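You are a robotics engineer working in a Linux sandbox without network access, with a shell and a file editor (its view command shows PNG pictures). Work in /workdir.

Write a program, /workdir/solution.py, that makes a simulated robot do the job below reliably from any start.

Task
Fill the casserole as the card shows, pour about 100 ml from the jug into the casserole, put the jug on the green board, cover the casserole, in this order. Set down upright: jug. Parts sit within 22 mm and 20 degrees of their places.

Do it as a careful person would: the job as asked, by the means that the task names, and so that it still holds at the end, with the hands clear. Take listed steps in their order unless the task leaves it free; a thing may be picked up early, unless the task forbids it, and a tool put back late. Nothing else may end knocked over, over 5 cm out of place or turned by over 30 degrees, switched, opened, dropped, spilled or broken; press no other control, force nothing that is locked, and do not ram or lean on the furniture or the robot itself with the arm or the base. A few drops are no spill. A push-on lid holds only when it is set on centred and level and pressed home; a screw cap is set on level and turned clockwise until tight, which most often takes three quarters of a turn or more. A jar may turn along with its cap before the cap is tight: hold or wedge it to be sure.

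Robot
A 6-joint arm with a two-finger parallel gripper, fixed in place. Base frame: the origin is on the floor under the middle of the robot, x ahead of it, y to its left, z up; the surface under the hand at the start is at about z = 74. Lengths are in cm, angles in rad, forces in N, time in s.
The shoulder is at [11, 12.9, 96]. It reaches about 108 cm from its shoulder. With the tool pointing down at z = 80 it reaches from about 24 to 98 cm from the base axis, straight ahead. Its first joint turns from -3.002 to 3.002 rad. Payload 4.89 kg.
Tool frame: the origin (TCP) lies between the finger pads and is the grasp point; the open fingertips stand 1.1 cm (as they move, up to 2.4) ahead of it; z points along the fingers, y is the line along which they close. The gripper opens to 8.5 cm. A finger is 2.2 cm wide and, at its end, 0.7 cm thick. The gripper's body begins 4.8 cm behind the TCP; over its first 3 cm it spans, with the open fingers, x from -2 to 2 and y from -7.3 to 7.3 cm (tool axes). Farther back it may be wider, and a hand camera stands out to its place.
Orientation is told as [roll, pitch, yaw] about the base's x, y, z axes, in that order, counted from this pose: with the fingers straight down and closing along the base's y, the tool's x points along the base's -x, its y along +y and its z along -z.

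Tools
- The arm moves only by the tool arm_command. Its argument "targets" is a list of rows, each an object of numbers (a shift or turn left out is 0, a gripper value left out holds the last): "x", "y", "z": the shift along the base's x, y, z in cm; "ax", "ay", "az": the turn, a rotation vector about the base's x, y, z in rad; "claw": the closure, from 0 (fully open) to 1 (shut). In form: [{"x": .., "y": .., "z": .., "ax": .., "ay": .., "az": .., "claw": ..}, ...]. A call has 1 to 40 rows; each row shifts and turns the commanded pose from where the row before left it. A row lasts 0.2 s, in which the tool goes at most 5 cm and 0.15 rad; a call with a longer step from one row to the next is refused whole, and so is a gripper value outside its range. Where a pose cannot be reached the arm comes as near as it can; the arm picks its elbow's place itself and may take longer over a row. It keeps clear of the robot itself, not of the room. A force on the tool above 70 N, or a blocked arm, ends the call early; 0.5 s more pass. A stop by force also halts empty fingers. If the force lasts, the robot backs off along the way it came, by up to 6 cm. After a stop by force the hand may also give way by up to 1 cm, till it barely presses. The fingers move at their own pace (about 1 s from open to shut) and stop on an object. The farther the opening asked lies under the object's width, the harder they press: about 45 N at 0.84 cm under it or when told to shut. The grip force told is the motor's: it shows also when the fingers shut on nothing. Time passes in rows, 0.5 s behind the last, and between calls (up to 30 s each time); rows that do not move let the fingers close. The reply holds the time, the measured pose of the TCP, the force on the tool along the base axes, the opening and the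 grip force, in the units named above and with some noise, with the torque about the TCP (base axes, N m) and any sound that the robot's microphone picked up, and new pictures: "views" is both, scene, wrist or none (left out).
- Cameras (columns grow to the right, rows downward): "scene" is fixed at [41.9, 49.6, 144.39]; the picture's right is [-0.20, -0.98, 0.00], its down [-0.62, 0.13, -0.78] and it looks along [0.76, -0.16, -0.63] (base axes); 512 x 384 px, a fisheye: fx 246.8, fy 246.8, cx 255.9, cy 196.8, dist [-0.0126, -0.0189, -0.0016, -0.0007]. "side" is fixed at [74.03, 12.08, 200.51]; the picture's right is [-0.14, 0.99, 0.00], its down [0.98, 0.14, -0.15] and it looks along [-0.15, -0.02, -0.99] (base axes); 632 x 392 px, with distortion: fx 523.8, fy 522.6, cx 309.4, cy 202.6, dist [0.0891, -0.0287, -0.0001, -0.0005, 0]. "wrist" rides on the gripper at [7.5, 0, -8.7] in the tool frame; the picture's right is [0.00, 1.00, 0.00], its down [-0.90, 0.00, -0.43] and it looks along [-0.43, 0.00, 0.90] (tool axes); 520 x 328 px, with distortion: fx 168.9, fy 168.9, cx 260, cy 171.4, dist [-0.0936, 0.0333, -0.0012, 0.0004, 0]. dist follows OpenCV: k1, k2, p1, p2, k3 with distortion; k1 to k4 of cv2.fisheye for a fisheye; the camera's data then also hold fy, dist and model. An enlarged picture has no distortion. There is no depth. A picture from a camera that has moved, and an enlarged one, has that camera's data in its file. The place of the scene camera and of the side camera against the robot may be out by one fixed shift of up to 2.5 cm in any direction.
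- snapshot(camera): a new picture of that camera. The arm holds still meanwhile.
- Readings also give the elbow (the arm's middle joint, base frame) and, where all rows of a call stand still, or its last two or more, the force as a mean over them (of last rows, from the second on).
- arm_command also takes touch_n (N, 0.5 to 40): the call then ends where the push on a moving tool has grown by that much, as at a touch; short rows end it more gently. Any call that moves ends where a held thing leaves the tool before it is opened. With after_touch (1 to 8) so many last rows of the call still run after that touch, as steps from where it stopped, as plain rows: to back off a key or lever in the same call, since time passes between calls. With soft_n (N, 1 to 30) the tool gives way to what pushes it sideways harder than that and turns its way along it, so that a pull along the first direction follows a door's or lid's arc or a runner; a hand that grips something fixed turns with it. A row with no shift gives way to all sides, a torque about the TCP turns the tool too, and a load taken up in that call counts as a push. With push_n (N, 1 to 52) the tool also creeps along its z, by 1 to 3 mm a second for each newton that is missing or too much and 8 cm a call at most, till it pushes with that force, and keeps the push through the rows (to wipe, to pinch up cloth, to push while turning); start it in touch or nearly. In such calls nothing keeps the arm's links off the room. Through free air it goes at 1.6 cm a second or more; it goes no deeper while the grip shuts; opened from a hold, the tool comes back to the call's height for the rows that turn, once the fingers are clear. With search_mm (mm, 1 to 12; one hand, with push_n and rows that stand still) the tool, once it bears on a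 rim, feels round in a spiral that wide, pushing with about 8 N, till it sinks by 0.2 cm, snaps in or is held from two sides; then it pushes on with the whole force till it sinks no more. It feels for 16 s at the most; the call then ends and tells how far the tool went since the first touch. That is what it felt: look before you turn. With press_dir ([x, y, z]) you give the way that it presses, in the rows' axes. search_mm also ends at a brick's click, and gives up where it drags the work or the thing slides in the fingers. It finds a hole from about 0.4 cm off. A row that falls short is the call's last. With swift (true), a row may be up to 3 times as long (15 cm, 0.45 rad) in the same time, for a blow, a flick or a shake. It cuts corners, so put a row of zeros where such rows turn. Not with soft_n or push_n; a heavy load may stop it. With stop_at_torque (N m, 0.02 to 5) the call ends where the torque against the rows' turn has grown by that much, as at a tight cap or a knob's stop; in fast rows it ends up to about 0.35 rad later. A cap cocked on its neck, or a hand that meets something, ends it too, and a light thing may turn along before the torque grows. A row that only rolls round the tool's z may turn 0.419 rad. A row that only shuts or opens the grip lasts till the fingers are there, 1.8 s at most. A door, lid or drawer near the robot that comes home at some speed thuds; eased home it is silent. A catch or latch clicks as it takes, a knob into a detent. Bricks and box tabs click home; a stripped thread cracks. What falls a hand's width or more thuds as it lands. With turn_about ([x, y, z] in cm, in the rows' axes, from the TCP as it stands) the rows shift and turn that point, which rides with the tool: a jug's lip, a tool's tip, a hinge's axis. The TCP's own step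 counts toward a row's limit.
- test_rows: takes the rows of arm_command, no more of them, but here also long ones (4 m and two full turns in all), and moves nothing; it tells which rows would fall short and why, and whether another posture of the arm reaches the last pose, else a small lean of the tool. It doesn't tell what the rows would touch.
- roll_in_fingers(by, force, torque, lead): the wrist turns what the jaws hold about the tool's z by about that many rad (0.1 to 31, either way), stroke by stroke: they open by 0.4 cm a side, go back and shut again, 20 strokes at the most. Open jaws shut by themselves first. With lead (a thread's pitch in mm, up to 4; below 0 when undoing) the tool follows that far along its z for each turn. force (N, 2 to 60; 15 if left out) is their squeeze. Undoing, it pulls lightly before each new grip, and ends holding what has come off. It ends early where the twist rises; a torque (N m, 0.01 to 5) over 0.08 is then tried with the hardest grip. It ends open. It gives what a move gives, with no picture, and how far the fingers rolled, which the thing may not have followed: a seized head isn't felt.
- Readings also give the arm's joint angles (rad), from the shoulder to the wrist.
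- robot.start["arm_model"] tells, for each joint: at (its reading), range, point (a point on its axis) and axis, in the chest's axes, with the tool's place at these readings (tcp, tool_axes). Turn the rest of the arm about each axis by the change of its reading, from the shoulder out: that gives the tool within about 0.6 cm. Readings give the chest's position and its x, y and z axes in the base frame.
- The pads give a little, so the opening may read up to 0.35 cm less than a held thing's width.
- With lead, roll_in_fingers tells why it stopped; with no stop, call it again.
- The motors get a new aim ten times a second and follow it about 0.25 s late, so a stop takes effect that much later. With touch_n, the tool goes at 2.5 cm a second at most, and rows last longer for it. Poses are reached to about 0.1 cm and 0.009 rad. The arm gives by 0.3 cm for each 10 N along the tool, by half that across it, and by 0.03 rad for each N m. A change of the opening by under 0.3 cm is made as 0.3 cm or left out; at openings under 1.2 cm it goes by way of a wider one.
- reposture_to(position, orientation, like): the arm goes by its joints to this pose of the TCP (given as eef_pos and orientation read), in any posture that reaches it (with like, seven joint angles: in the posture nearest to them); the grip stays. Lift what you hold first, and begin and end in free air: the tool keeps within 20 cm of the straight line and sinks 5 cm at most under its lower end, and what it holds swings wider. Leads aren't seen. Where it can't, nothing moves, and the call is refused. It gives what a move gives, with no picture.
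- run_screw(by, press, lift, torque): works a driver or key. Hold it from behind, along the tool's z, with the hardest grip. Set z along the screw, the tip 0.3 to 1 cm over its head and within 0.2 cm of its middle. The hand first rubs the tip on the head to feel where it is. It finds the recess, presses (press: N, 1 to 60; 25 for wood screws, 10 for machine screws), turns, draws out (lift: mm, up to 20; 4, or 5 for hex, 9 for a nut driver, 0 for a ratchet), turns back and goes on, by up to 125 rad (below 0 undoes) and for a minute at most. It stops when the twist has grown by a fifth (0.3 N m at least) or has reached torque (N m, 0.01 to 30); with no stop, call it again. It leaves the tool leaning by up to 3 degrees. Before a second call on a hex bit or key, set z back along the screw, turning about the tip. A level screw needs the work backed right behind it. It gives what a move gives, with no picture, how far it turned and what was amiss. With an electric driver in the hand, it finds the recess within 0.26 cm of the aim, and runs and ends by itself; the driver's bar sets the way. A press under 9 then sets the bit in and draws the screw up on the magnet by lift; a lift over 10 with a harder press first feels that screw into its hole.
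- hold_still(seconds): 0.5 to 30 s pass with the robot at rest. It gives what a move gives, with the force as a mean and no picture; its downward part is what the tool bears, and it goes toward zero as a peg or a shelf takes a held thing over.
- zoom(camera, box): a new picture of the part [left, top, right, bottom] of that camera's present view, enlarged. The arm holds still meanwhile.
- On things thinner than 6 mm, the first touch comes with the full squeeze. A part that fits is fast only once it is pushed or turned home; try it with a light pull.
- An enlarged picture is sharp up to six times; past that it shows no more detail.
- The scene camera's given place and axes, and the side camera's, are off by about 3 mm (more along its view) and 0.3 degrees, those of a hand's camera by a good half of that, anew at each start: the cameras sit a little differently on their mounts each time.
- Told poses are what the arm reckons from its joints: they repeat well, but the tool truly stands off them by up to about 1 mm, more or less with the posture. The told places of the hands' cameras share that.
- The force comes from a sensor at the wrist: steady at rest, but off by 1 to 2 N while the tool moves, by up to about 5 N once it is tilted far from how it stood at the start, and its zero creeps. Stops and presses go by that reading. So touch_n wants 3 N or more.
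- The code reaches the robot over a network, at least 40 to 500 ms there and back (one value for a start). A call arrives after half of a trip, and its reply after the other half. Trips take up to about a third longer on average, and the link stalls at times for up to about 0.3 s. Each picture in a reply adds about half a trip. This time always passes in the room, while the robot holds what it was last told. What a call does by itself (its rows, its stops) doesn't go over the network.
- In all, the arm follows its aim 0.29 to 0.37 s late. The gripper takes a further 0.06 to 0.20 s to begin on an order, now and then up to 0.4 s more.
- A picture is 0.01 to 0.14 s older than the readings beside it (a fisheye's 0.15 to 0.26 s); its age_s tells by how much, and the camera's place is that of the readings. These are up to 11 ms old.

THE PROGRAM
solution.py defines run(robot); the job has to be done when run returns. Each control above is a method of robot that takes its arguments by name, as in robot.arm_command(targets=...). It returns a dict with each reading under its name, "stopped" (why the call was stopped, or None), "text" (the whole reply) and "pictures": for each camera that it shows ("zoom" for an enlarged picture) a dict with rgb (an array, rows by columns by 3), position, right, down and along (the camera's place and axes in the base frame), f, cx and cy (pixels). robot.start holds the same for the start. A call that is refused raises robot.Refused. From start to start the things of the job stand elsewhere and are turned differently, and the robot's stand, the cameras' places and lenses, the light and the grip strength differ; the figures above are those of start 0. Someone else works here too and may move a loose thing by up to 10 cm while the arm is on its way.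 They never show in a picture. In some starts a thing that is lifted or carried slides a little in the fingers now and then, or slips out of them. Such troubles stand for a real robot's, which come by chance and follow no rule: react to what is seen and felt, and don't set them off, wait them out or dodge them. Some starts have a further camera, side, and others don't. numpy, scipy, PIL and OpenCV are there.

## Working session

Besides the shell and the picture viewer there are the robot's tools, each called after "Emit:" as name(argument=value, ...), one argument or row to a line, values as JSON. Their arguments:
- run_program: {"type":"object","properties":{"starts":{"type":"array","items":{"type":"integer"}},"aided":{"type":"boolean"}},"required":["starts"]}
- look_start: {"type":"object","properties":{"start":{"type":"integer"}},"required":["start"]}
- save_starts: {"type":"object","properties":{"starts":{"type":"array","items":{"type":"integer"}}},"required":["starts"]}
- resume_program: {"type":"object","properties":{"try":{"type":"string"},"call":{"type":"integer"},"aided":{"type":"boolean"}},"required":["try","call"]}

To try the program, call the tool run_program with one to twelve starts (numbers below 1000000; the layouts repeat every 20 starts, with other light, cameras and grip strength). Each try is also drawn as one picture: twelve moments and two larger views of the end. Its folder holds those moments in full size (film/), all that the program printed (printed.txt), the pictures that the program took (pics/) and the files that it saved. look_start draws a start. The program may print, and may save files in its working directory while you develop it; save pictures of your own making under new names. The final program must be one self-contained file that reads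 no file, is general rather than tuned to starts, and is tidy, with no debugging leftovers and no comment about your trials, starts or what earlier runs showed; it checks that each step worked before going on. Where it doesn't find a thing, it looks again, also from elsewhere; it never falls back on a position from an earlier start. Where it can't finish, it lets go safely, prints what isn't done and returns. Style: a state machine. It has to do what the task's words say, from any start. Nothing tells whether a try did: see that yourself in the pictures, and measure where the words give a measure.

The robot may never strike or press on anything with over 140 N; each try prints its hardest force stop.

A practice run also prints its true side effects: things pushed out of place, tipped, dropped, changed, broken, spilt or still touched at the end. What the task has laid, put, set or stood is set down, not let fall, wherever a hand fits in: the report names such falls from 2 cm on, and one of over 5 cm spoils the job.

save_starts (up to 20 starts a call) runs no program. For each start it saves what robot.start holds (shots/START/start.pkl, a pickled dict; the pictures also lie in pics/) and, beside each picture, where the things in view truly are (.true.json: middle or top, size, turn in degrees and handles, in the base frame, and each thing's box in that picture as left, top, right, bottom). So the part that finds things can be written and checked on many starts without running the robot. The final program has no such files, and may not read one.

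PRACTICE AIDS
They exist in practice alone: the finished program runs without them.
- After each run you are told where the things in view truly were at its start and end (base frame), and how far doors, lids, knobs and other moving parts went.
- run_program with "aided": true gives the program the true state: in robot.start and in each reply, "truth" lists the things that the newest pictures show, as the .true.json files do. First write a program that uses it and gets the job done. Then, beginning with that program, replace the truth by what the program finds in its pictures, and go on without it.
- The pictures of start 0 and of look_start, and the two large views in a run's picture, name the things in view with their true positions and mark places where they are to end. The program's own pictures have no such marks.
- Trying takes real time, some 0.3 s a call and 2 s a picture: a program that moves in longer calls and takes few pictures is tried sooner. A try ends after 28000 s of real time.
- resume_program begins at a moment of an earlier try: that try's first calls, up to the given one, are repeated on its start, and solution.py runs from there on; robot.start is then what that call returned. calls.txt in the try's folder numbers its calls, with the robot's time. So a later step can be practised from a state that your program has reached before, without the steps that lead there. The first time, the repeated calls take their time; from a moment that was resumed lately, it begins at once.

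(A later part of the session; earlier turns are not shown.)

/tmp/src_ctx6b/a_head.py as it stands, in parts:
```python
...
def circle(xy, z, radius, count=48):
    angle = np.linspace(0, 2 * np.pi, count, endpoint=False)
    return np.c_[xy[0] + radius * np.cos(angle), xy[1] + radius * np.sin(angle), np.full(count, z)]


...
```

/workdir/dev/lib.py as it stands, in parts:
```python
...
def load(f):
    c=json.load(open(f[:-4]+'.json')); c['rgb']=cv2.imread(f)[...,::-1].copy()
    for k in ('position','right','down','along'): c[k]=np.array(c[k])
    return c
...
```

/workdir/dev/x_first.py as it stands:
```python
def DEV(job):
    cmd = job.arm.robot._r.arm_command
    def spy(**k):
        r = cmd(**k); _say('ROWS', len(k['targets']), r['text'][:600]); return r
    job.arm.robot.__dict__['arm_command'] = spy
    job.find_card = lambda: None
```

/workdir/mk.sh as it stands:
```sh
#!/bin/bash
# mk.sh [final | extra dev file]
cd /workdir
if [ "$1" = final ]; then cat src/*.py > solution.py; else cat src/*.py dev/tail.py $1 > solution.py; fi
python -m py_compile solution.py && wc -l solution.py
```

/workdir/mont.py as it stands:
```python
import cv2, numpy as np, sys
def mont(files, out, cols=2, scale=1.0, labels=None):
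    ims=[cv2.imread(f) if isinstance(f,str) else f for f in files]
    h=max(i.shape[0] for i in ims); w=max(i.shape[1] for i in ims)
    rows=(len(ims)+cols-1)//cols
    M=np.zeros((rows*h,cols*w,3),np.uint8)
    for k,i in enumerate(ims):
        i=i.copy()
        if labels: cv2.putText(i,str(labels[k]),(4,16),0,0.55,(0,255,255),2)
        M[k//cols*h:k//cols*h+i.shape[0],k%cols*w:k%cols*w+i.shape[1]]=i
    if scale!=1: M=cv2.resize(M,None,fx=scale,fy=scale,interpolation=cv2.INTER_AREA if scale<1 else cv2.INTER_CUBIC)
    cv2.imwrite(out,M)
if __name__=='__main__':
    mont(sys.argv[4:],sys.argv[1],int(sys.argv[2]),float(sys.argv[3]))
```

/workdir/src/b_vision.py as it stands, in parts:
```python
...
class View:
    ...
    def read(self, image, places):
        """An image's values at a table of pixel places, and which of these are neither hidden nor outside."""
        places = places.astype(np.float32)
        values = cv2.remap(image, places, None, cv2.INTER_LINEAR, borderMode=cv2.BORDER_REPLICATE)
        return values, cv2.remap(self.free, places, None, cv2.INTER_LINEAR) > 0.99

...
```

```bash
cd /workdir && cat > /tmp/t.py <<'E'
exec(open('/workdir/dev/lib.py').read())
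r='055_start145'
calls=[l.split() for l in open(f'runs/{r}/calls.txt')]
pics=[p for p in sorted(glob.glob(f'runs/{r}/pics/*.png')) if not p.split('/')[-1].startswith('000')]
shots=[c for c in calls if c[3] in('zoom','snapshot')]
k=next(i for i,p in enumerate(pics) if i>60 and json.load(open(p[:-4]+'.json'))['along'][2]>-0.6 and json.load(open(p[:-4]+'.json'))['position'][2]<92)
sel=list(range(k+3,k+19))
mont([cv2.resize(cv2.imread(pics[i]),(390,246),interpolation=cv2.INTER_AREA) for i in sel],'v/a.png',4,1,[shots[i][0]+' '+shots[i][1]+' '+pics[i].split('/')[-1][:5] for i in sel])
for i in sel:
    j=json.load(open(pics[i][:-4]+'.json')); print(shots[i][:2],j['position'],j['along'])
n=int(shots[sel[0]][0]); print(' '.join('%s:%s:%s'%(c[0],c[1],c[3][:3]) for c in calls[n:n+40]))
E
python /tmp/t.py; cat runs/055_start144/calls.txt
```

```text
['321', '649.5'] [50.0, 41.65, 80.58] [-0.079, -0.9392, -0.3341]
['325', '658.2'] [68.21, 32.22, 102.44] [-0.0468, -0.9416, -0.3335]
['326', '658.3'] [68.21, 32.22, 102.44] [-0.0468, -0.9416, -0.3335]
['332', '687.0'] [67.92, 30.28, 102.39] [-0.038, -0.9423, -0.3324]
['333', '687.1'] [67.92, 30.28, 102.38] [-0.038, -0.9423, -0.3324]
['335', '689.5'] [67.92, 28.2, 102.49] [-0.0382, -0.9424, -0.3325]
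['336', '689.6'] [67.92, 28.2, 102.49] [-0.0382, -0.9424, -0.3325]
['338', '691.9'] [67.86, 26.22, 102.43] [-0.041, -0.9423, -0.3324]
['339', '692.0'] [67.86, 26.22, 102.42] [-0.0409, -0.9423, -0.3324]
['341', '696.6'] [81.18, -0.8, 101.46] [0.0007, -0.9411, -0.3383]
['343', '700.3'] [81.27, -18.8, 91.23] [-0.0038, -0.9435, -0.3315]
['348', '708.5'] [81.12, -12.41, 88.16] [0.0049, -0.9437, -0.3309]
['350', '712.2'] [72.05, -26.52, 116.06] [0.3524, -0.1419, -0.9251]
['352', '714.4'] [79.46, -29.46, 101.04] [0.1518, -0.1915, -0.9697]
['354', '718.7'] [52.49, 20.75, 124.08] [0.3878, 0.1796, -0.9041]
['355', '719.3'] [52.5, 20.73, 124.08] [0.3877, 0.1795, -0.9041]
322:651.5:arm 323:654.0:arm 324:658.2:arm 325:658.2:zoo 326:658.3:sna 327:662.8:arm 328:671.5:arm 329:677.2:arm 330:682.4:arm 331:687.0:arm 332:687.0:zoo 333:687.1:sna 334:689.4:arm 335:689.5:zoo 336:689.6:sna 337:691.9:arm 338:691.9:zoo 339:692.0:sna 340:696.6:arm 341:696.6:sna 342:700.3:arm 343:700.3:zoo 344:702.6:arm 345:704.9:arm 346:706.6:arm 347:708.5:arm 348:708.5:zoo 349:712.2:arm 350:712.2:zoo 351:714.3:arm 352:714.4:zoo 353:718.6:arm 354:718.7:sna 355:719.3:zoo 356:719.4:zoo 357:719.6:zoo 358:721.6:arm 359:721.7:sna 360:722.3:zoo 361:722.4:zoo
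1 2.9 s arm_command
2 4.0 s arm_command
3 5.1 s arm_command
4 6.1 s arm_command
5 7.1 s arm_command
6 8.2 s arm_command
7 9.2 s arm_command
8 10.3 s arm_command
9 11.3 s arm_command
10 12.3 s arm_command
11 13.4 s arm_command
12 14.5 s arm_command
13 15.6 s arm_command
14 16.4 s arm_command
```

View /workdir/v/a.png

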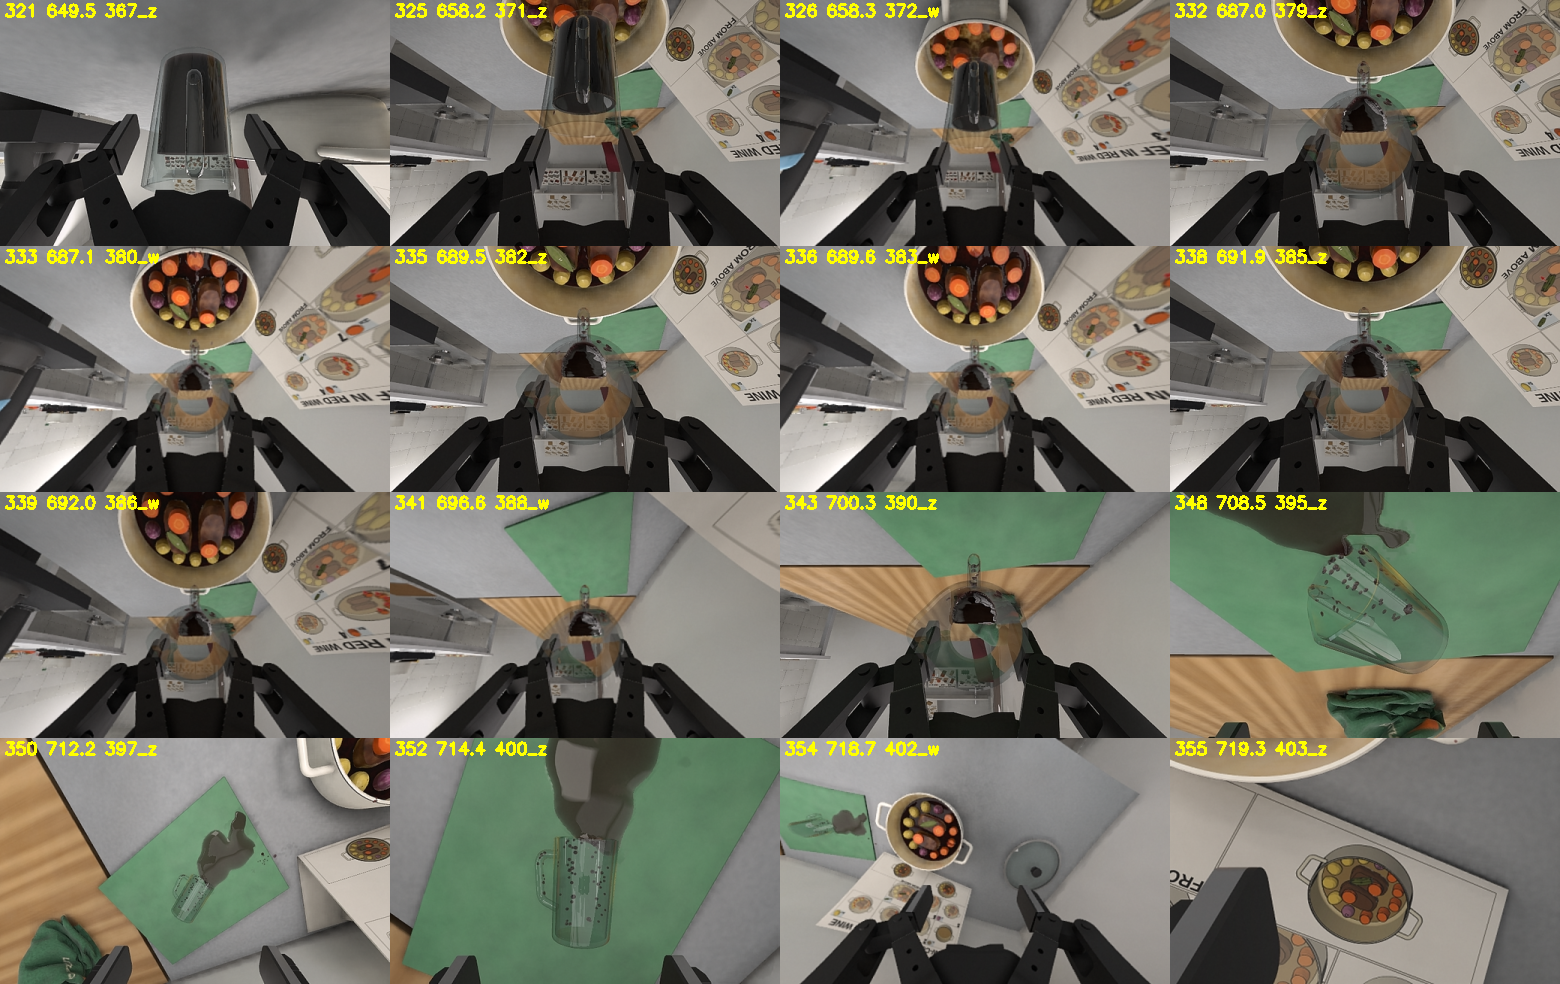

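View /workdir/runs/055_start144/film.png

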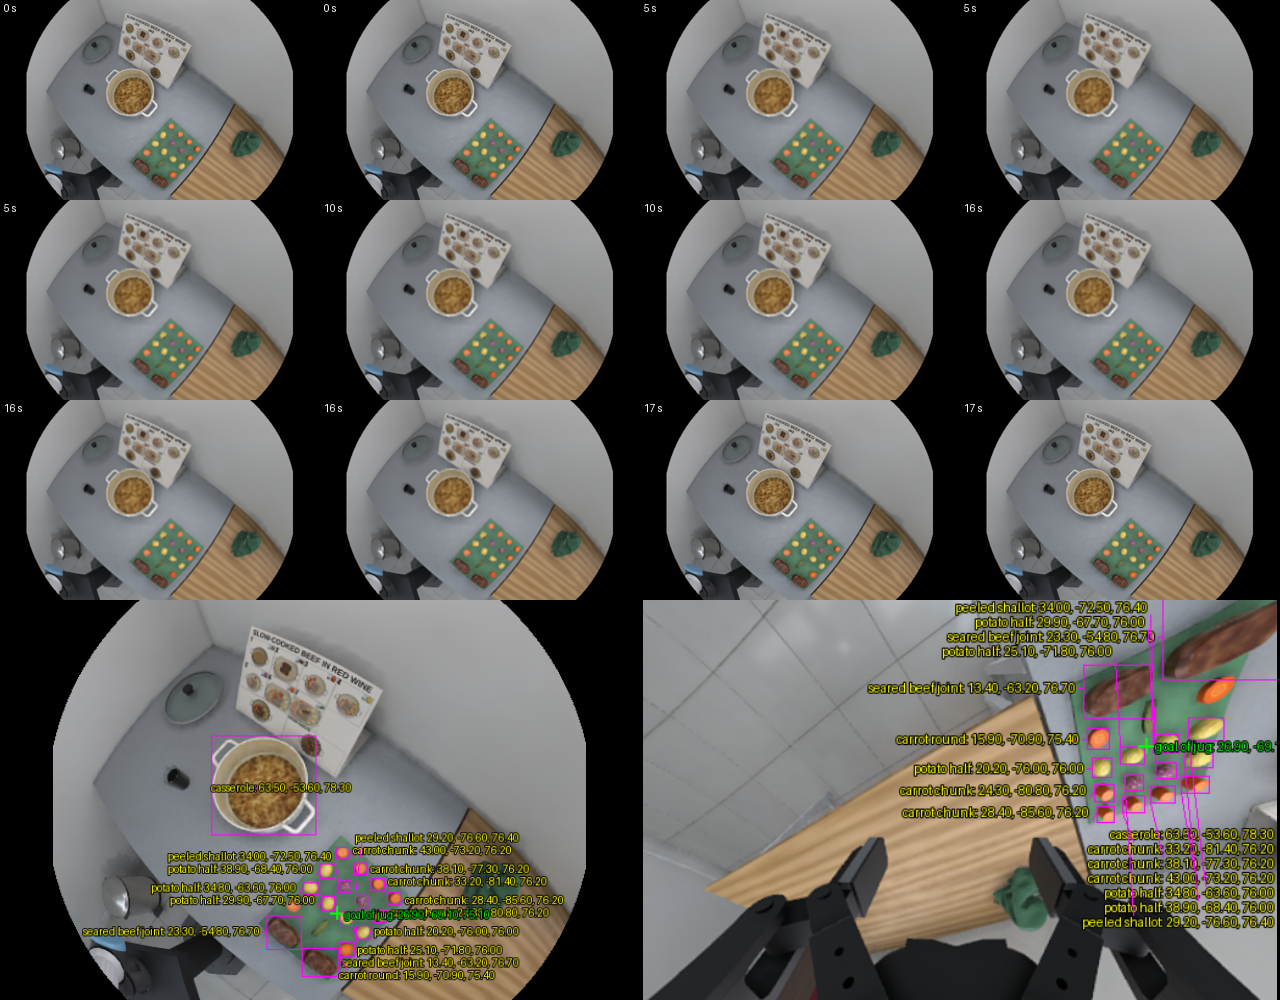

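Emit:
save_starts(
  starts=[144],
)

```text
shots/144: start.pkl, pics/000_scene.true.json, pics/000_wrist.true.json, pics/000_side.true.json
```

```bash
cd /workdir && python - <<'E'
import pickle
s=pickle.load(open('/workdir/shots/144/start.pkl','rb'))
print({k:s[k] for k in ('eef_pos','orientation','joint angles','elbow','chest position')})
E
./mk.sh dev/x_first.py; cat > /tmp/t.py <<'E'
import glob,re
for f in sorted(glob.glob('/workdir/runs/0[2-5]*/log.txt')):
    z=None; out=[]; st=''
    L=open(f).read().split('\n')
    for i,l in enumerate(L):
        m=re.search(r'# \[\s*(\S+)\s+(\S+)\s+(\S+)\s*\]',l)
        if m: z=float(m.group(3))
        if 'wine_level' in l and 'read_held_jug' in L[i-1]:
            m=re.search(r'\[(\S+), (\S+)\]',l); out.append('%.1f/%s'%(z-5.6-float(m.group(1)),m.group(2).split('.')[0]))
    if out and (any('None' in o or abs(float(o.split('/')[0]))>0.25 for o in out)): print(f.split('/')[3],*out)
E
python /tmp/t.py; grep -l read_held_jug runs/0[2-5]*/log.txt | wc -l
```

```text
{'eef_pos': [-10.69, -76.87, 107.57], 'orientation': [0.0, 0.0, 0.0], 'joint angles': [-1.955, 0.737, 0.0, 0.724, 1.461, 1.571, -1.955], 'elbow': [-4.1, -26.69, 127.49], 'chest position': [-0.0, -0.0, 96.0]}
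2028 solution.py
020_start23 -0.1/120 0.8/34 -0.1/18 -0.0/18 -0.1/18
024_start40 -0.1/117 -0.3/15 -0.1/17
024_start41 -0.2/117 0.3/19 0.3/18
024_start46 -0.1/117 0.8/35 -0.1/20 -0.1/18 -0.1/19
024_start48 -0.1/116 0.7/31 0.1/20 0.1/20 0.1/20
027_start52 -0.3/115 -0.2/117 -0.2/17 -0.2/2
028_start50 -0.3/115 -0.3/115 -0.3/16 -0.3/16
028_start52 1.5/3 -0.2/118 -0.2/23 -0.2/26
028_start55 -0.3/115 -0.3/115 -0.2/21 -0.1/21
031_start61 -0.3/115 -0.2/17
032_start65 -0.2/119 -0.2/20 0.5/2
032_start78 -0.2/116 -0.3/14 -0.2/16
032_start79 -0.3/117 -0.4/15 -0.3/17
043_start80 0.3/115 0.4/31 0.4/31 0.4/31 0.3/2 0.3/2 0.4/2 0.4/2
043_start82 -0.3/115 -0.3/14 -0.1/17
043_start86 0.3/117 0.3/28 0.3/28 0.3/28 0.2/12 0.5/15
043_start88 -0.1/121 -0.1/23 0.5/23
41
```

Emit:
run_program(
  starts=[144],
  aided=true,
)

```text
start 144: the program ran to its end; ended at 17 s after 14 calls; force stops 0; side effects: none; picture: runs/057_start144/film.png
truly, at the start (base frame, cm): casserole middle [63.5, -53.6, 78.3], turned -138.0 degrees; seared beef joint middle [13.4, -63.2, 76.7], turned 44.0 degrees; seared beef joint middle [23.3, -54.8, 76.7], turned 38.0 degrees; carrot chunk middle [28.4, -85.6, 76.2], turned 97.0 degrees; carrot chunk middle [33.2, -81.4, 76.2], turned 44.0 degrees; carrot chunk middle [38.1, -77.3, 76.2], turned -176.0 degrees; carrot chunk middle [43.0, -73.2, 76.2], turned 93.0 degrees; carrot chunk middle [24.3, -80.8, 76.2], turned 86.0 degrees; potato half middle [20.2, -76.0, 76.0], turned 132.0 degrees; potato half middle [25.1, -71.8, 76.0], turned -138.0 degrees; potato half middle [29.9, -67.7, 76.0], turned 156.0 degrees; potato half middle [34.8, -63.6, 76.0], turned 76.0 degrees; potato half middle [38.9, -68.4, 76.0], turned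 147.0 degrees; peeled shallot middle [29.2, -76.6, 76.4], turned 47.0 degrees; peeled shallot middle [34.0, -72.5, 76.4], turned 128.0 degrees; carrot round middle [15.9, -70.9, 75.4], turned 154.0 degrees
truly, at the end (base frame, cm): casserole middle [63.5, -53.6, 78.3], turned -138.0 degrees; seared beef joint middle [13.4, -63.2, 76.7], turned 44.0 degrees; seared beef joint middle [23.3, -54.8, 76.7], turned 38.0 degrees; carrot chunk middle [28.4, -85.6, 76.2], turned 97.0 degrees; carrot chunk middle [33.2, -81.4, 76.2], turned 44.0 degrees; carrot chunk middle [38.1, -77.3, 76.2], turned -176.0 degrees; carrot chunk middle [43.0, -73.2, 76.2], turned 93.0 degrees; carrot chunk middle [24.3, -80.8, 76.2], turned 86.0 degrees; potato half middle [20.2, -76.0, 76.0], turned 132.0 degrees; potato half middle [25.1, -71.8, 76.0], turned -138.0 degrees; potato half middle [29.9, -67.7, 76.0], turned 156.0 degrees; potato half middle [34.8, -63.6, 76.0], turned 76.0 degrees; potato half middle [38.9, -68.4, 76.0], turned 147.0 degrees; peeled shallot middle [29.2, -76.6, 76.4], turned 47.0 degrees; peeled shallot middle [34.0, -72.5, 76.4], turned 128.0 degrees; carrot round middle [15.9, -70.9, 75.4], turned 154.0 degrees
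3 again: the arm did not get there
6 again: the arm did not get there
9 again: the arm did not get there
12 again: the arm did not get there
Stopped: could not find the casserole. Not done: filling the casserole, pouring the wine, putting the jug on the board, covering the casserole.
The hand may not be clear: the arm did not get there.
```

```bash
cd /workdir && grep -E "ROWS|out of reach|joint angles|  #|STATE|DIST" runs/057_start144/log.txt | cut -c1-200 | head -70
```

```text
   0.0   # [-10.69 -76.87 107.57] y0 p-0 r0 w8.53/0.00 0.0N [0. 0. 0.] 
   0.0 STATE decide
   0.0 STATE find_casserole
   0.0 ROWS 23 t: 2.9
joint angles: [-1.984, 0.639, 0.0, 0.918, 1.665, 1.478, -0.677]
out of reach, approached as far as the arm can: row 11 (row 11: the arm would meet the robot's body; short by 0.0 cm and 0.105 rad)
   2.9   # [-10.69 -76.86 107.77] y-75 p8 r0 w8.53/8.53 0.1N [0.4 0.2 0.1] 
   2.9 DISTURBED the arm did not get there
   2.9 STATE recover
   2.9 ROWS 2 t: 4.0
joint angles: [-1.984, 0.639, 0.0, 0.918, 1.665, 1.478, -0.679]
   4.0   # [-10.69 -76.86 107.77] y-74 p8 r0 w8.53/8.53 0.1N [ 0.7  0.1 -0.2] 
   4.0 ROWS 2 t: 5.1
joint angles: [-1.984, 0.639, 0.0, 0.918, 1.665, 1.478, -0.679]
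   5.1   # [-10.69 -76.86 107.77] y-74 p8 r0 w8.53/8.53 0.1N [0.4 0.2 0. ] 
   5.1 STATE decide
   5.1 STATE find_casserole
   5.1 ROWS 23 t: 6.1
joint angles: [-1.984, 0.639, 0.0, 0.918, 1.665, 1.478, -0.679]
out of reach, approached as far as the arm can: row 1 (row 1: the arm would meet the robot's body; short by 4.3 cm and 0.052 rad)
   6.1   # [-10.69 -76.86 107.77] y-74 p8 r0 w8.53/8.53 0.1N [ 0.5  0.1 -0.1] 
   6.1 DISTURBED the arm did not get there
   6.1 STATE recover
   6.1 ROWS 2 t: 7.1
joint angles: [-1.984, 0.639, 0.0, 0.918, 1.665, 1.478, -0.679]
   7.1   # [-10.69 -76.87 107.77] y-74 p8 r0 w8.53/8.53 0.0N [ 0.6  0.2 -0.1] 
   7.1 ROWS 2 t: 8.2
joint angles: [-1.984, 0.639, 0.0, 0.918, 1.665, 1.478, -0.679]
   8.2   # [-10.69 -76.86 107.77] y-74 p8 r0 w8.53/8.53 0.1N [0.5 0.  0.2] 
   8.2 STATE decide
   8.2 STATE find_casserole
   8.2 ROWS 16 t: 9.2
joint angles: [-1.984, 0.639, 0.0, 0.918, 1.665, 1.478, -0.679]
out of reach, approached as far as the arm can: row 1 (row 1: the arm would meet the robot's body; short by 4.4 cm and 0.035 rad)
   9.2   # [-10.69 -76.86 107.77] y-74 p8 r0 w8.53/8.53 0.0N [ 0.4  0.  -0.1] 
   9.2 DISTURBED the arm did not get there
   9.2 STATE recover
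   9.2 ROWS 2 t: 10.2
joint angles: [-1.984, 0.639, 0.0, 0.918, 1.665, 1.478, -0.679]
  10.2   # [-10.68 -76.87 107.77] y-74 p8 r0 w8.53/8.53 0.0N [ 0.5  0.1 -0.1] 
  10.2 ROWS 2 t: 11.3
joint angles: [-1.984, 0.639, 0.0, 0.918, 1.665, 1.478, -0.679]
  11.3   # [-10.69 -76.86 107.77] y-74 p8 r0 w8.53/8.53 0.1N [ 0.4  0.1 -0.1] 
  11.3 STATE decide
  11.3 STATE find_casserole
  11.3 ROWS 27 t: 12.3
joint angles: [-1.984, 0.639, 0.0, 0.918, 1.665, 1.478, -0.679]
out of reach, approached as far as the arm can: row 1 (row 1: the arm would meet the robot's body; short by 4.4 cm and 0.052 rad)
  12.3   # [-10.68 -76.87 107.77] y-74 p8 r0 w8.53/8.53 0.1N [0.4 0.  0. ] 
  12.3 DISTURBED the arm did not get there
  12.3 STATE recover
  12.3 ROWS 2 t: 13.3
joint angles: [-1.984, 0.639, 0.0, 0.918, 1.665, 1.478, -0.679]
  13.3   # [-10.69 -76.86 107.77] y-74 p8 r0 w8.53/8.53 0.1N [0.5 0.1 0. ] 
  13.3 ROWS 2 t: 14.4
joint angles: [-1.984, 0.639, 0.0, 0.918, 1.665, 1.478, -0.679]
  14.4   # [-10.69 -76.86 107.77] y-74 p8 r0 w8.53/8.53 0.1N [ 0.2  0.2 -0.1] 
  14.4 STATE decide
  14.4 STATE find_casserole
  14.4 STATE find_casserole
  14.4 STATE find_casserole
  14.4 ROWS 2 t: 15.5
joint angles: [-1.984, 0.639, 0.0, 0.918, 1.665, 1.478, -0.679]
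  15.5   # [-10.69 -76.86 107.77] y-74 p8 r0 w8.53/8.53 0.0N [ 0.4  0.  -0.1] 
  15.5 ROWS 4 t: 16.4
joint angles: [-1.984, 0.639, 0.0, 0.918, 1.665, 1.478, -0.679]
out of reach, approached as far as the arm can: row 1 (row 1: the arm would meet the robot's body; short by 2.0 cm and 0.0 rad)
  16.4   # [-10.68 -76.86 107.77] y-74 p8 r0 w8.53/8.53 0.0N [ 0.5  0.3 -0.1] 
```

Emit:
save_starts(
  starts=[1000,1001,1002,1003,1004,1005,1006,1007,1008,1009,1010,1011,1012,1013,1014,1015,1016,1017,1018,1019],
)

```text
shots/1000: start.pkl, pics/000_scene.true.json, pics/000_wrist.true.json, pics/000_side.true.json
shots/1001: start.pkl, pics/000_scene.true.json, pics/000_wrist.true.json, pics/000_side.true.json
shots/1002: start.pkl, pics/000_scene.true.json, pics/000_wrist.true.json, pics/000_side.true.json
shots/1003: start.pkl, pics/000_scene.true.json, pics/000_wrist.true.json, pics/000_side.true.json
shots/1004: start.pkl, pics/000_scene.true.json, pics/000_wrist.true.json, pics/000_side.true.json
shots/1005: start.pkl, pics/000_scene.true.json, pics/000_wrist.true.json, pics/000_side.true.json
shots/1006: start.pkl, pics/000_scene.true.json, pics/000_wrist.true.json, pics/000_side.true.json
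shots/1007: start.pkl, pics/000_scene.true.json, pics/000_wrist.true.json, pics/000_side.true.json
shots/1008: start.pkl, pics/000_scene.true.json, pics/000_wrist.true.json, pics/000_side.true.json
shots/1009: start.pkl, pics/000_scene.true.json, pics/000_wrist.true.json, pics/000_side.true.json
shots/1010: start.pkl, pics/000_scene.true.json, pics/000_wrist.true.json, pics/000_side.true.json
shots/1011: start.pkl, pics/000_scene.true.json, pics/000_wrist.true.json, pics/000_side.true.json
shots/1012: start.pkl, pics/000_scene.true.json, pics/000_wrist.true.json, pics/000_side.true.json
shots/1013: start.pkl, pics/000_scene.true.json, pics/000_wrist.true.json, pics/000_side.true.json
shots/1014: start.pkl, pics/000_scene.true.json, pics/000_wrist.true.json, pics/000_side.true.json
shots/1015: start.pkl, pics/000_scene.true.json, pics/000_wrist.true.json, pics/000_side.true.json
shots/1016: start.pkl, pics/000_scene.true.json, pics/000_wrist.true.json, pics/000_side.true.json
shots/1017: start.pkl, pics/000_scene.true.json, pics/000_wrist.true.json, pics/000_side.true.json
shots/1018: start.pkl, pics/000_scene.true.json, pics/000_wrist.true.json, pics/000_side.true.json
shots/1019: start.pkl, pics/000_scene.true.json, pics/000_wrist.true.json, pics/000_side.true.json
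```

Emit:
save_starts(
  starts=[1020,1021,1022,1023,1024,1025,1026,1027,1028,1029,1030,1031,1032,1033,1034,1035,1036,1037,1038,1039],
)

```text
shots/1020: start.pkl, pics/000_scene.true.json, pics/000_wrist.true.json, pics/000_side.true.json
shots/1021: start.pkl, pics/000_scene.true.json, pics/000_wrist.true.json, pics/000_side.true.json
shots/1022: start.pkl, pics/000_scene.true.json, pics/000_wrist.true.json, pics/000_side.true.json
shots/1023: start.pkl, pics/000_scene.true.json, pics/000_wrist.true.json, pics/000_side.true.json
shots/1024: start.pkl, pics/000_scene.true.json, pics/000_wrist.true.json, pics/000_side.true.json
shots/1025: start.pkl, pics/000_scene.true.json, pics/000_wrist.true.json, pics/000_side.true.json
shots/1026: start.pkl, pics/000_scene.true.json, pics/000_wrist.true.json, pics/000_side.true.json
shots/1027: start.pkl, pics/000_scene.true.json, pics/000_wrist.true.json, pics/000_side.true.json
shots/1028: start.pkl, pics/000_scene.true.json, pics/000_wrist.true.json, pics/000_side.true.json
shots/1029: start.pkl, pics/000_scene.true.json, pics/000_wrist.true.json, pics/000_side.true.json
shots/1030: start.pkl, pics/000_scene.true.json, pics/000_wrist.true.json, pics/000_side.true.json
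shots/1031: start.pkl, pics/000_scene.true.json, pics/000_wrist.true.json, pics/000_side.true.json
shots/1032: start.pkl, pics/000_scene.true.json, pics/000_wrist.true.json, pics/000_side.true.json
shots/1033: start.pkl, pics/000_scene.true.json, pics/000_wrist.true.json, pics/000_side.true.json
shots/1034: start.pkl, pics/000_scene.true.json, pics/000_wrist.true.json, pics/000_side.true.json
shots/1035: start.pkl, pics/000_scene.true.json, pics/000_wrist.true.json, pics/000_side.true.json
shots/1036: start.pkl, pics/000_scene.true.json, pics/000_wrist.true.json, pics/000_side.true.json
shots/1037: start.pkl, pics/000_scene.true.json, pics/000_wrist.true.json, pics/000_side.true.json
shots/1038: start.pkl, pics/000_scene.true.json, pics/000_wrist.true.json, pics/000_side.true.json
shots/1039: start.pkl, pics/000_scene.true.json, pics/000_wrist.true.json, pics/000_side.true.json
```

Emit:
save_starts(
  starts=[1040,1041,1042,1043,1044,1045,1046,1047,1048,1049,1050,1051,1052,1053,1054,1055,1056,1057,1058,1059],
)

```text
shots/1040: start.pkl, pics/000_scene.true.json, pics/000_wrist.true.json, pics/000_side.true.json
shots/1041: start.pkl, pics/000_scene.true.json, pics/000_wrist.true.json, pics/000_side.true.json
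shots/1042: start.pkl, pics/000_scene.true.json, pics/000_wrist.true.json, pics/000_side.true.json
shots/1043: start.pkl, pics/000_scene.true.json, pics/000_wrist.true.json, pics/000_side.true.json
shots/1044: start.pkl, pics/000_scene.true.json, pics/000_wrist.true.json, pics/000_side.true.json
shots/1045: start.pkl, pics/000_scene.true.json, pics/000_wrist.true.json, pics/000_side.true.json
shots/1046: start.pkl, pics/000_scene.true.json, pics/000_wrist.true.json, pics/000_side.true.json
shots/1047: start.pkl, pics/000_scene.true.json, pics/000_wrist.true.json, pics/000_side.true.json
shots/1048: start.pkl, pics/000_scene.true.json, pics/000_wrist.true.json, pics/000_side.true.json
shots/1049: start.pkl, pics/000_scene.true.json, pics/000_wrist.true.json, pics/000_side.true.json
shots/1050: start.pkl, pics/000_scene.true.json, pics/000_wrist.true.json, pics/000_side.true.json
shots/1051: start.pkl, pics/000_scene.true.json, pics/000_wrist.true.json, pics/000_side.true.json
shots/1052: start.pkl, pics/000_scene.true.json, pics/000_wrist.true.json, pics/000_side.true.json
shots/1053: start.pkl, pics/000_scene.true.json, pics/000_wrist.true.json, pics/000_side.true.json
shots/1054: start.pkl, pics/000_scene.true.json, pics/000_wrist.true.json, pics/000_side.true.json
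shots/1055: start.pkl, pics/000_scene.true.json, pics/000_wrist.true.json, pics/000_side.true.json
shots/1056: start.pkl, pics/000_scene.true.json, pics/000_wrist.true.json, pics/000_side.true.json
shots/1057: start.pkl, pics/000_scene.true.json, pics/000_wrist.true.json, pics/000_side.true.json
shots/1058: start.pkl, pics/000_scene.true.json, pics/000_wrist.true.json, pics/000_side.true.json
shots/1059: start.pkl, pics/000_scene.true.json, pics/000_wrist.true.json, pics/000_side.true.json
```

```bash
cd /workdir; cat > dev/starts.py <<'E'
exec(open('/workdir/dev/lib.py').read())
files=sorted(glob.glob('runs/*/pics/000_wrist.json')+glob.glob('shots/*/pics/000_wrist.json'))
seen={}
import re
for f in files:
    n=int(re.search(r'(?:start|shots/)(\d+)/',f).group(1)); j=json.load(open(f)); seen[n]=np.array(j['position'])+[7.5,0,-8.7]
im=np.full((900,900,3),255,np.uint8); P=lambda p:(int(450-4*p[1]),int(600-4*p[0]))
for x in range(-60,141,20): cv2.line(im,P((x,-120)),P((x,120)),(230,230,230)); cv2.putText(im,str(x),P((x,110)),0,.4,(0,0,0))
for y in range(-100,101,20): cv2.line(im,P((-60,y)),P((140,y)),(230,230,230)); cv2.putText(im,str(y),P((-60,y)),0,.4,(0,0,0))
cv2.circle(im,P((11,12.9)),10,(0,0,0))
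for n,p in seen.items():
    c=(255,0,0) if n%20 in (2,4,8,9,12,15,17,18) else (0,0,255)
    cv2.circle(im,P(p),3,c,-1); cv2.putText(im,str(n),(P(p)[0]+4,P(p)[1]),0,.3,c)
cv2.imwrite('v/a.png',im[150:800]); z=np.array([p[2] for p in seen.values()]); print(len(seen),np.percentile(z,[0,5,50,95,100]))
E
python dev/starts.py
```

```text
173 [107.72 110.39 115.28 120.01 120.72]
```

View /workdir/v/a.png

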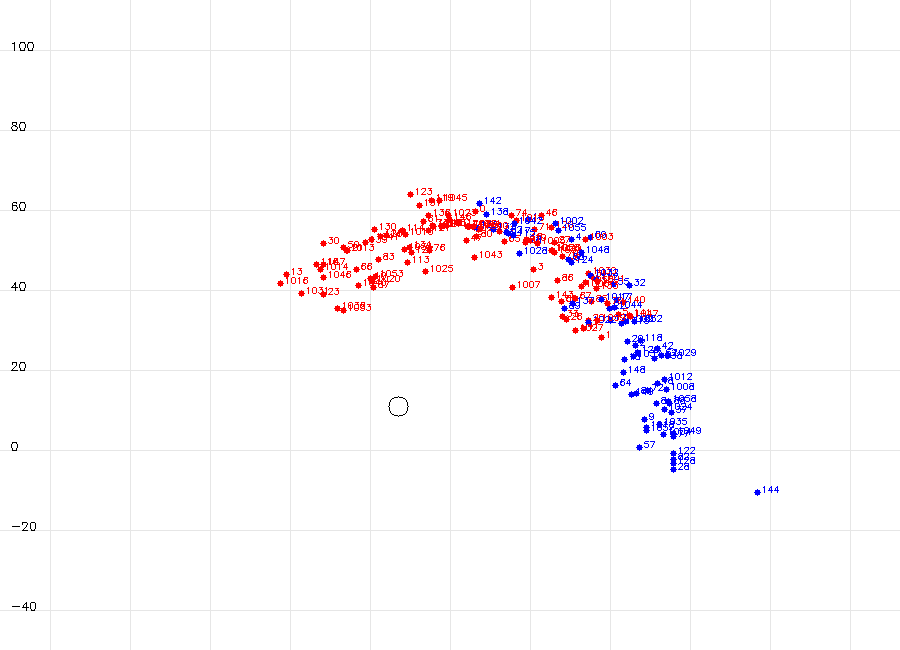

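```bash
cd /workdir && sed -n '/^def fit_outline/,/^def spot_pot/p' src/b_vision.py | head -90; grep -n "^def " src/b_vision.py
```

```text
def fit_outline(view, shape, start, spans, inside=None, strong=0.3):
    """Fit the outlines of the convex bodies shape(parameters) to a picture's edges.

    inside is an image that is high within the outlines. Gives the parameters and the share of the outlines found.
    """
    best, spans = np.array(start, float), np.array(spans, float)
    grid = np.array(list(itertools.product(*[np.linspace(-1, 1, 9) if span else [0] for span in spans])))
    support = 0.0
    for shrink in (1, 0.4, 0.15, 0.05):
        bodies = [pixels(view.camera, body) for body in shape(best)]
        nudged = [[pixels(view.camera, body) for body in shape(best + nudge)] for nudge in np.diag(spans * 0.01)]
        outlines = [stations(view, *copies) for copies in zip(bodies, *nudged)]
        if not all(outlines):
            return best, 0.0
        normals, places, *moved = [np.vstack(parts) for parts in zip(*outlines)]
        rates = np.stack([((each - places) * normals).sum(1) * 100 * shrink for each in moved], 1)
        reach = int(min(np.abs(rates).sum(1).max(), 150)) + 8
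        lines = places[:, None] + normals[:, None] * np.arange(-reach, reach + 1)[None, :, None]
        colour, seen = view.read(view.colour, lines)
        seen = cv2.erode(seen.astype(np.uint8), np.ones((1, 5), np.uint8)) > 0
        edge = np.linalg.norm(gaussian_filter1d(colour, 1.2, axis=1, order=1), axis=2) * 5 / strong
        edge = np.tanh(edge)
        if inside is not None:
            falls = -gaussian_filter1d(view.read(inside, lines)[0], 1.5, axis=1, order=1) * 5
            edge = 0.6 * edge + 0.6 * np.clip(falls, -1, 1)
        used = seen[:, reach]
        if used.mean() < 0.3:
            return best, 0.0
        edge = np.where(seen, edge, np.median(edge[seen]))
        soft = gaussian_filter1d(edge, max(np.median(np.abs(rates).max(1)) / 8, 0.5), axis=1)[used]
        shifts = np.clip(grid @ rates[used].T + reach, 0, 2 * reach - 1e-3)
        low, rows = shifts.astype(int), np.arange(used.sum())
        part = shifts - low
        choice = np.argmax((soft[rows, low] * (1 - part) + soft[rows, low + 1] * part).mean(1))
        best = best + grid[choice] * spans * shrink
        on = np.clip(np.round(shifts[choice]).astype(int), 1, 2 * reach - 1)
        support = np.mean(np.max([edge[used][rows, on + k] for k in (-1, 0, 1)], axis=0) > 0.4)
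    return best, float(support)


def contrast(view, image, body, coloured=False):
    """How much higher an image is within a convex body's outline than round it; zero if much of it is hidden.

    Round a coloured body, ground that is much paler than the body does not count.
    """
    found = stations(view, pixels(view.camera, body))
    if not found:
        return 0.0
    outline = found[1]
    scales = np.array([0.35, 0.65, 0.82, 0.92, 1.1, 1.2])[:, None, None]
    rings = outline.mean(0) + (outline - outline.mean(0)) * scales
    values, seen = view.read(image, rings)
    if seen[:4].mean() < 0.7:
        return 0.0
    if coloured:
        chroma = np.linalg.norm(view.read(view.colour, rings)[0][..., :2], axis=2)
        seen[4:] &= chroma[4:] > 0.75 * np.median(chroma[:4][seen[:4]])
    return float(max(values[:4][seen[:4]].mean() - (values[4:] * seen[4:]).mean(), 0))


# ---------------------------------------------------------------- finding the things

def spot_pot(view, table):
4:def pixels(camera, points):
21:def neutral_grey(rgb):
36:def table_grey(view, pot, otherwise):
122:def stations(view, points, *others):
139:def fit_outline(view, shape, start, spans, inside=None, strong=0.3):
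179:def contrast(view, image, body, coloured=False):
201:def spot_pot(view, table):
209:def fit_pot(view, xy, table, reach=1.5, rise=0.0):
232:def track_pot(view, pot):
247:def find_card(view, pot):
273:def find_board(view, table):
291:def track_board(view, board):
305:def find_clutter(view, pot, board):
315:def fit_piece(view, kind, xy, z, yaw, reach=0.8):
327:def stems_up(view, herb):
334:def find_pieces(view, xy, half, ground, kinds=KINDS):
361:def trace(view, colour, centre):
380:def tangent_planes(views, colour, centre):
395:def domed(view, colour, centre):
403:def fit_tumbled(views, piece):
436:def spot_lid(view, table):
451:def fit_lid(view, xy, z, reach=1.5):
461:def spot_jug(view, table, taken):
473:def fit_wine(view, xy, table, reach=1.5):
488:def fit_jug(view, xy, table, reach=1.2):
516:def wine_level(view, xy, z, slack):
```

```bash
cd /workdir && ls && wc -l src/*.py && cat mk.sh && ls dev && ls runs | tail -30
```

```text
__pycache__
dev
mk.sh
mont.py
pics
runs
shots
solution.py
src
src_v1
start0
v
   224 src/a_head.py
   534 src/b_vision.py
   270 src/c_motion.py
   224 src/d_plan.py
   708 src/e_job.py
  1960 total
#!/bin/bash
# mk.sh [final | extra dev file]
cd /workdir
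if [ "$1" = final ]; then cat src/*.py > solution.py; else cat src/*.py dev/tail.py $1 > solution.py; fi
python -m py_compile solution.py && wc -l solution.py
an.py
base.py
e1.py
e2.py
e3.py
e4.py
jugset.py
jugtest.py
lib.py
pots.py
rep.py
slips.py
starts.py
t1.py
t10.py
t11.py
t12.py
t13.py
t14.py
t15.py
t16.py
t17.py
t18.py
t19.py
t2.py
t20.py
t21.py
t22.py
t23.py
t24.py
t25.py
t26.py
t27.py
t28.py
t29.py
t3.py
t30.py
t31.py
t32.py
t33.py
t4.py
t40.py
t41.py
t42.py
t5.py
t6.py
t7.py
t8.py
t9.py
tail.py
tailog.sh
tr.py
upsets.py
verify.py
wall.py
wall2.py
x_bay.py
x_beef.py
x_drop.py
x_drop2.py
x_firm.py
x_first.py
x_handle.py
x_herb.py
x_herb2.py
x_late.py
x_nofill.py
x_plan.py
x_reach.py
x_resume.py
x_spill.py
x_survey.py
x_tip.py
x_weigh.py
x_wood.py
049_start125
049_start126
049_start127
049_start128
049_start134
051_start128
052_start129
052_start130
052_start131
052_start132
052_start133
052_start135
052_start136
052_start137
052_start138
052_start139
053_start129
053_start132
054_start132
055_start140
055_start141
055_start142
055_start143
055_start144
055_start145
055_start146
055_start147
055_start148
055_start149
057_start144
```

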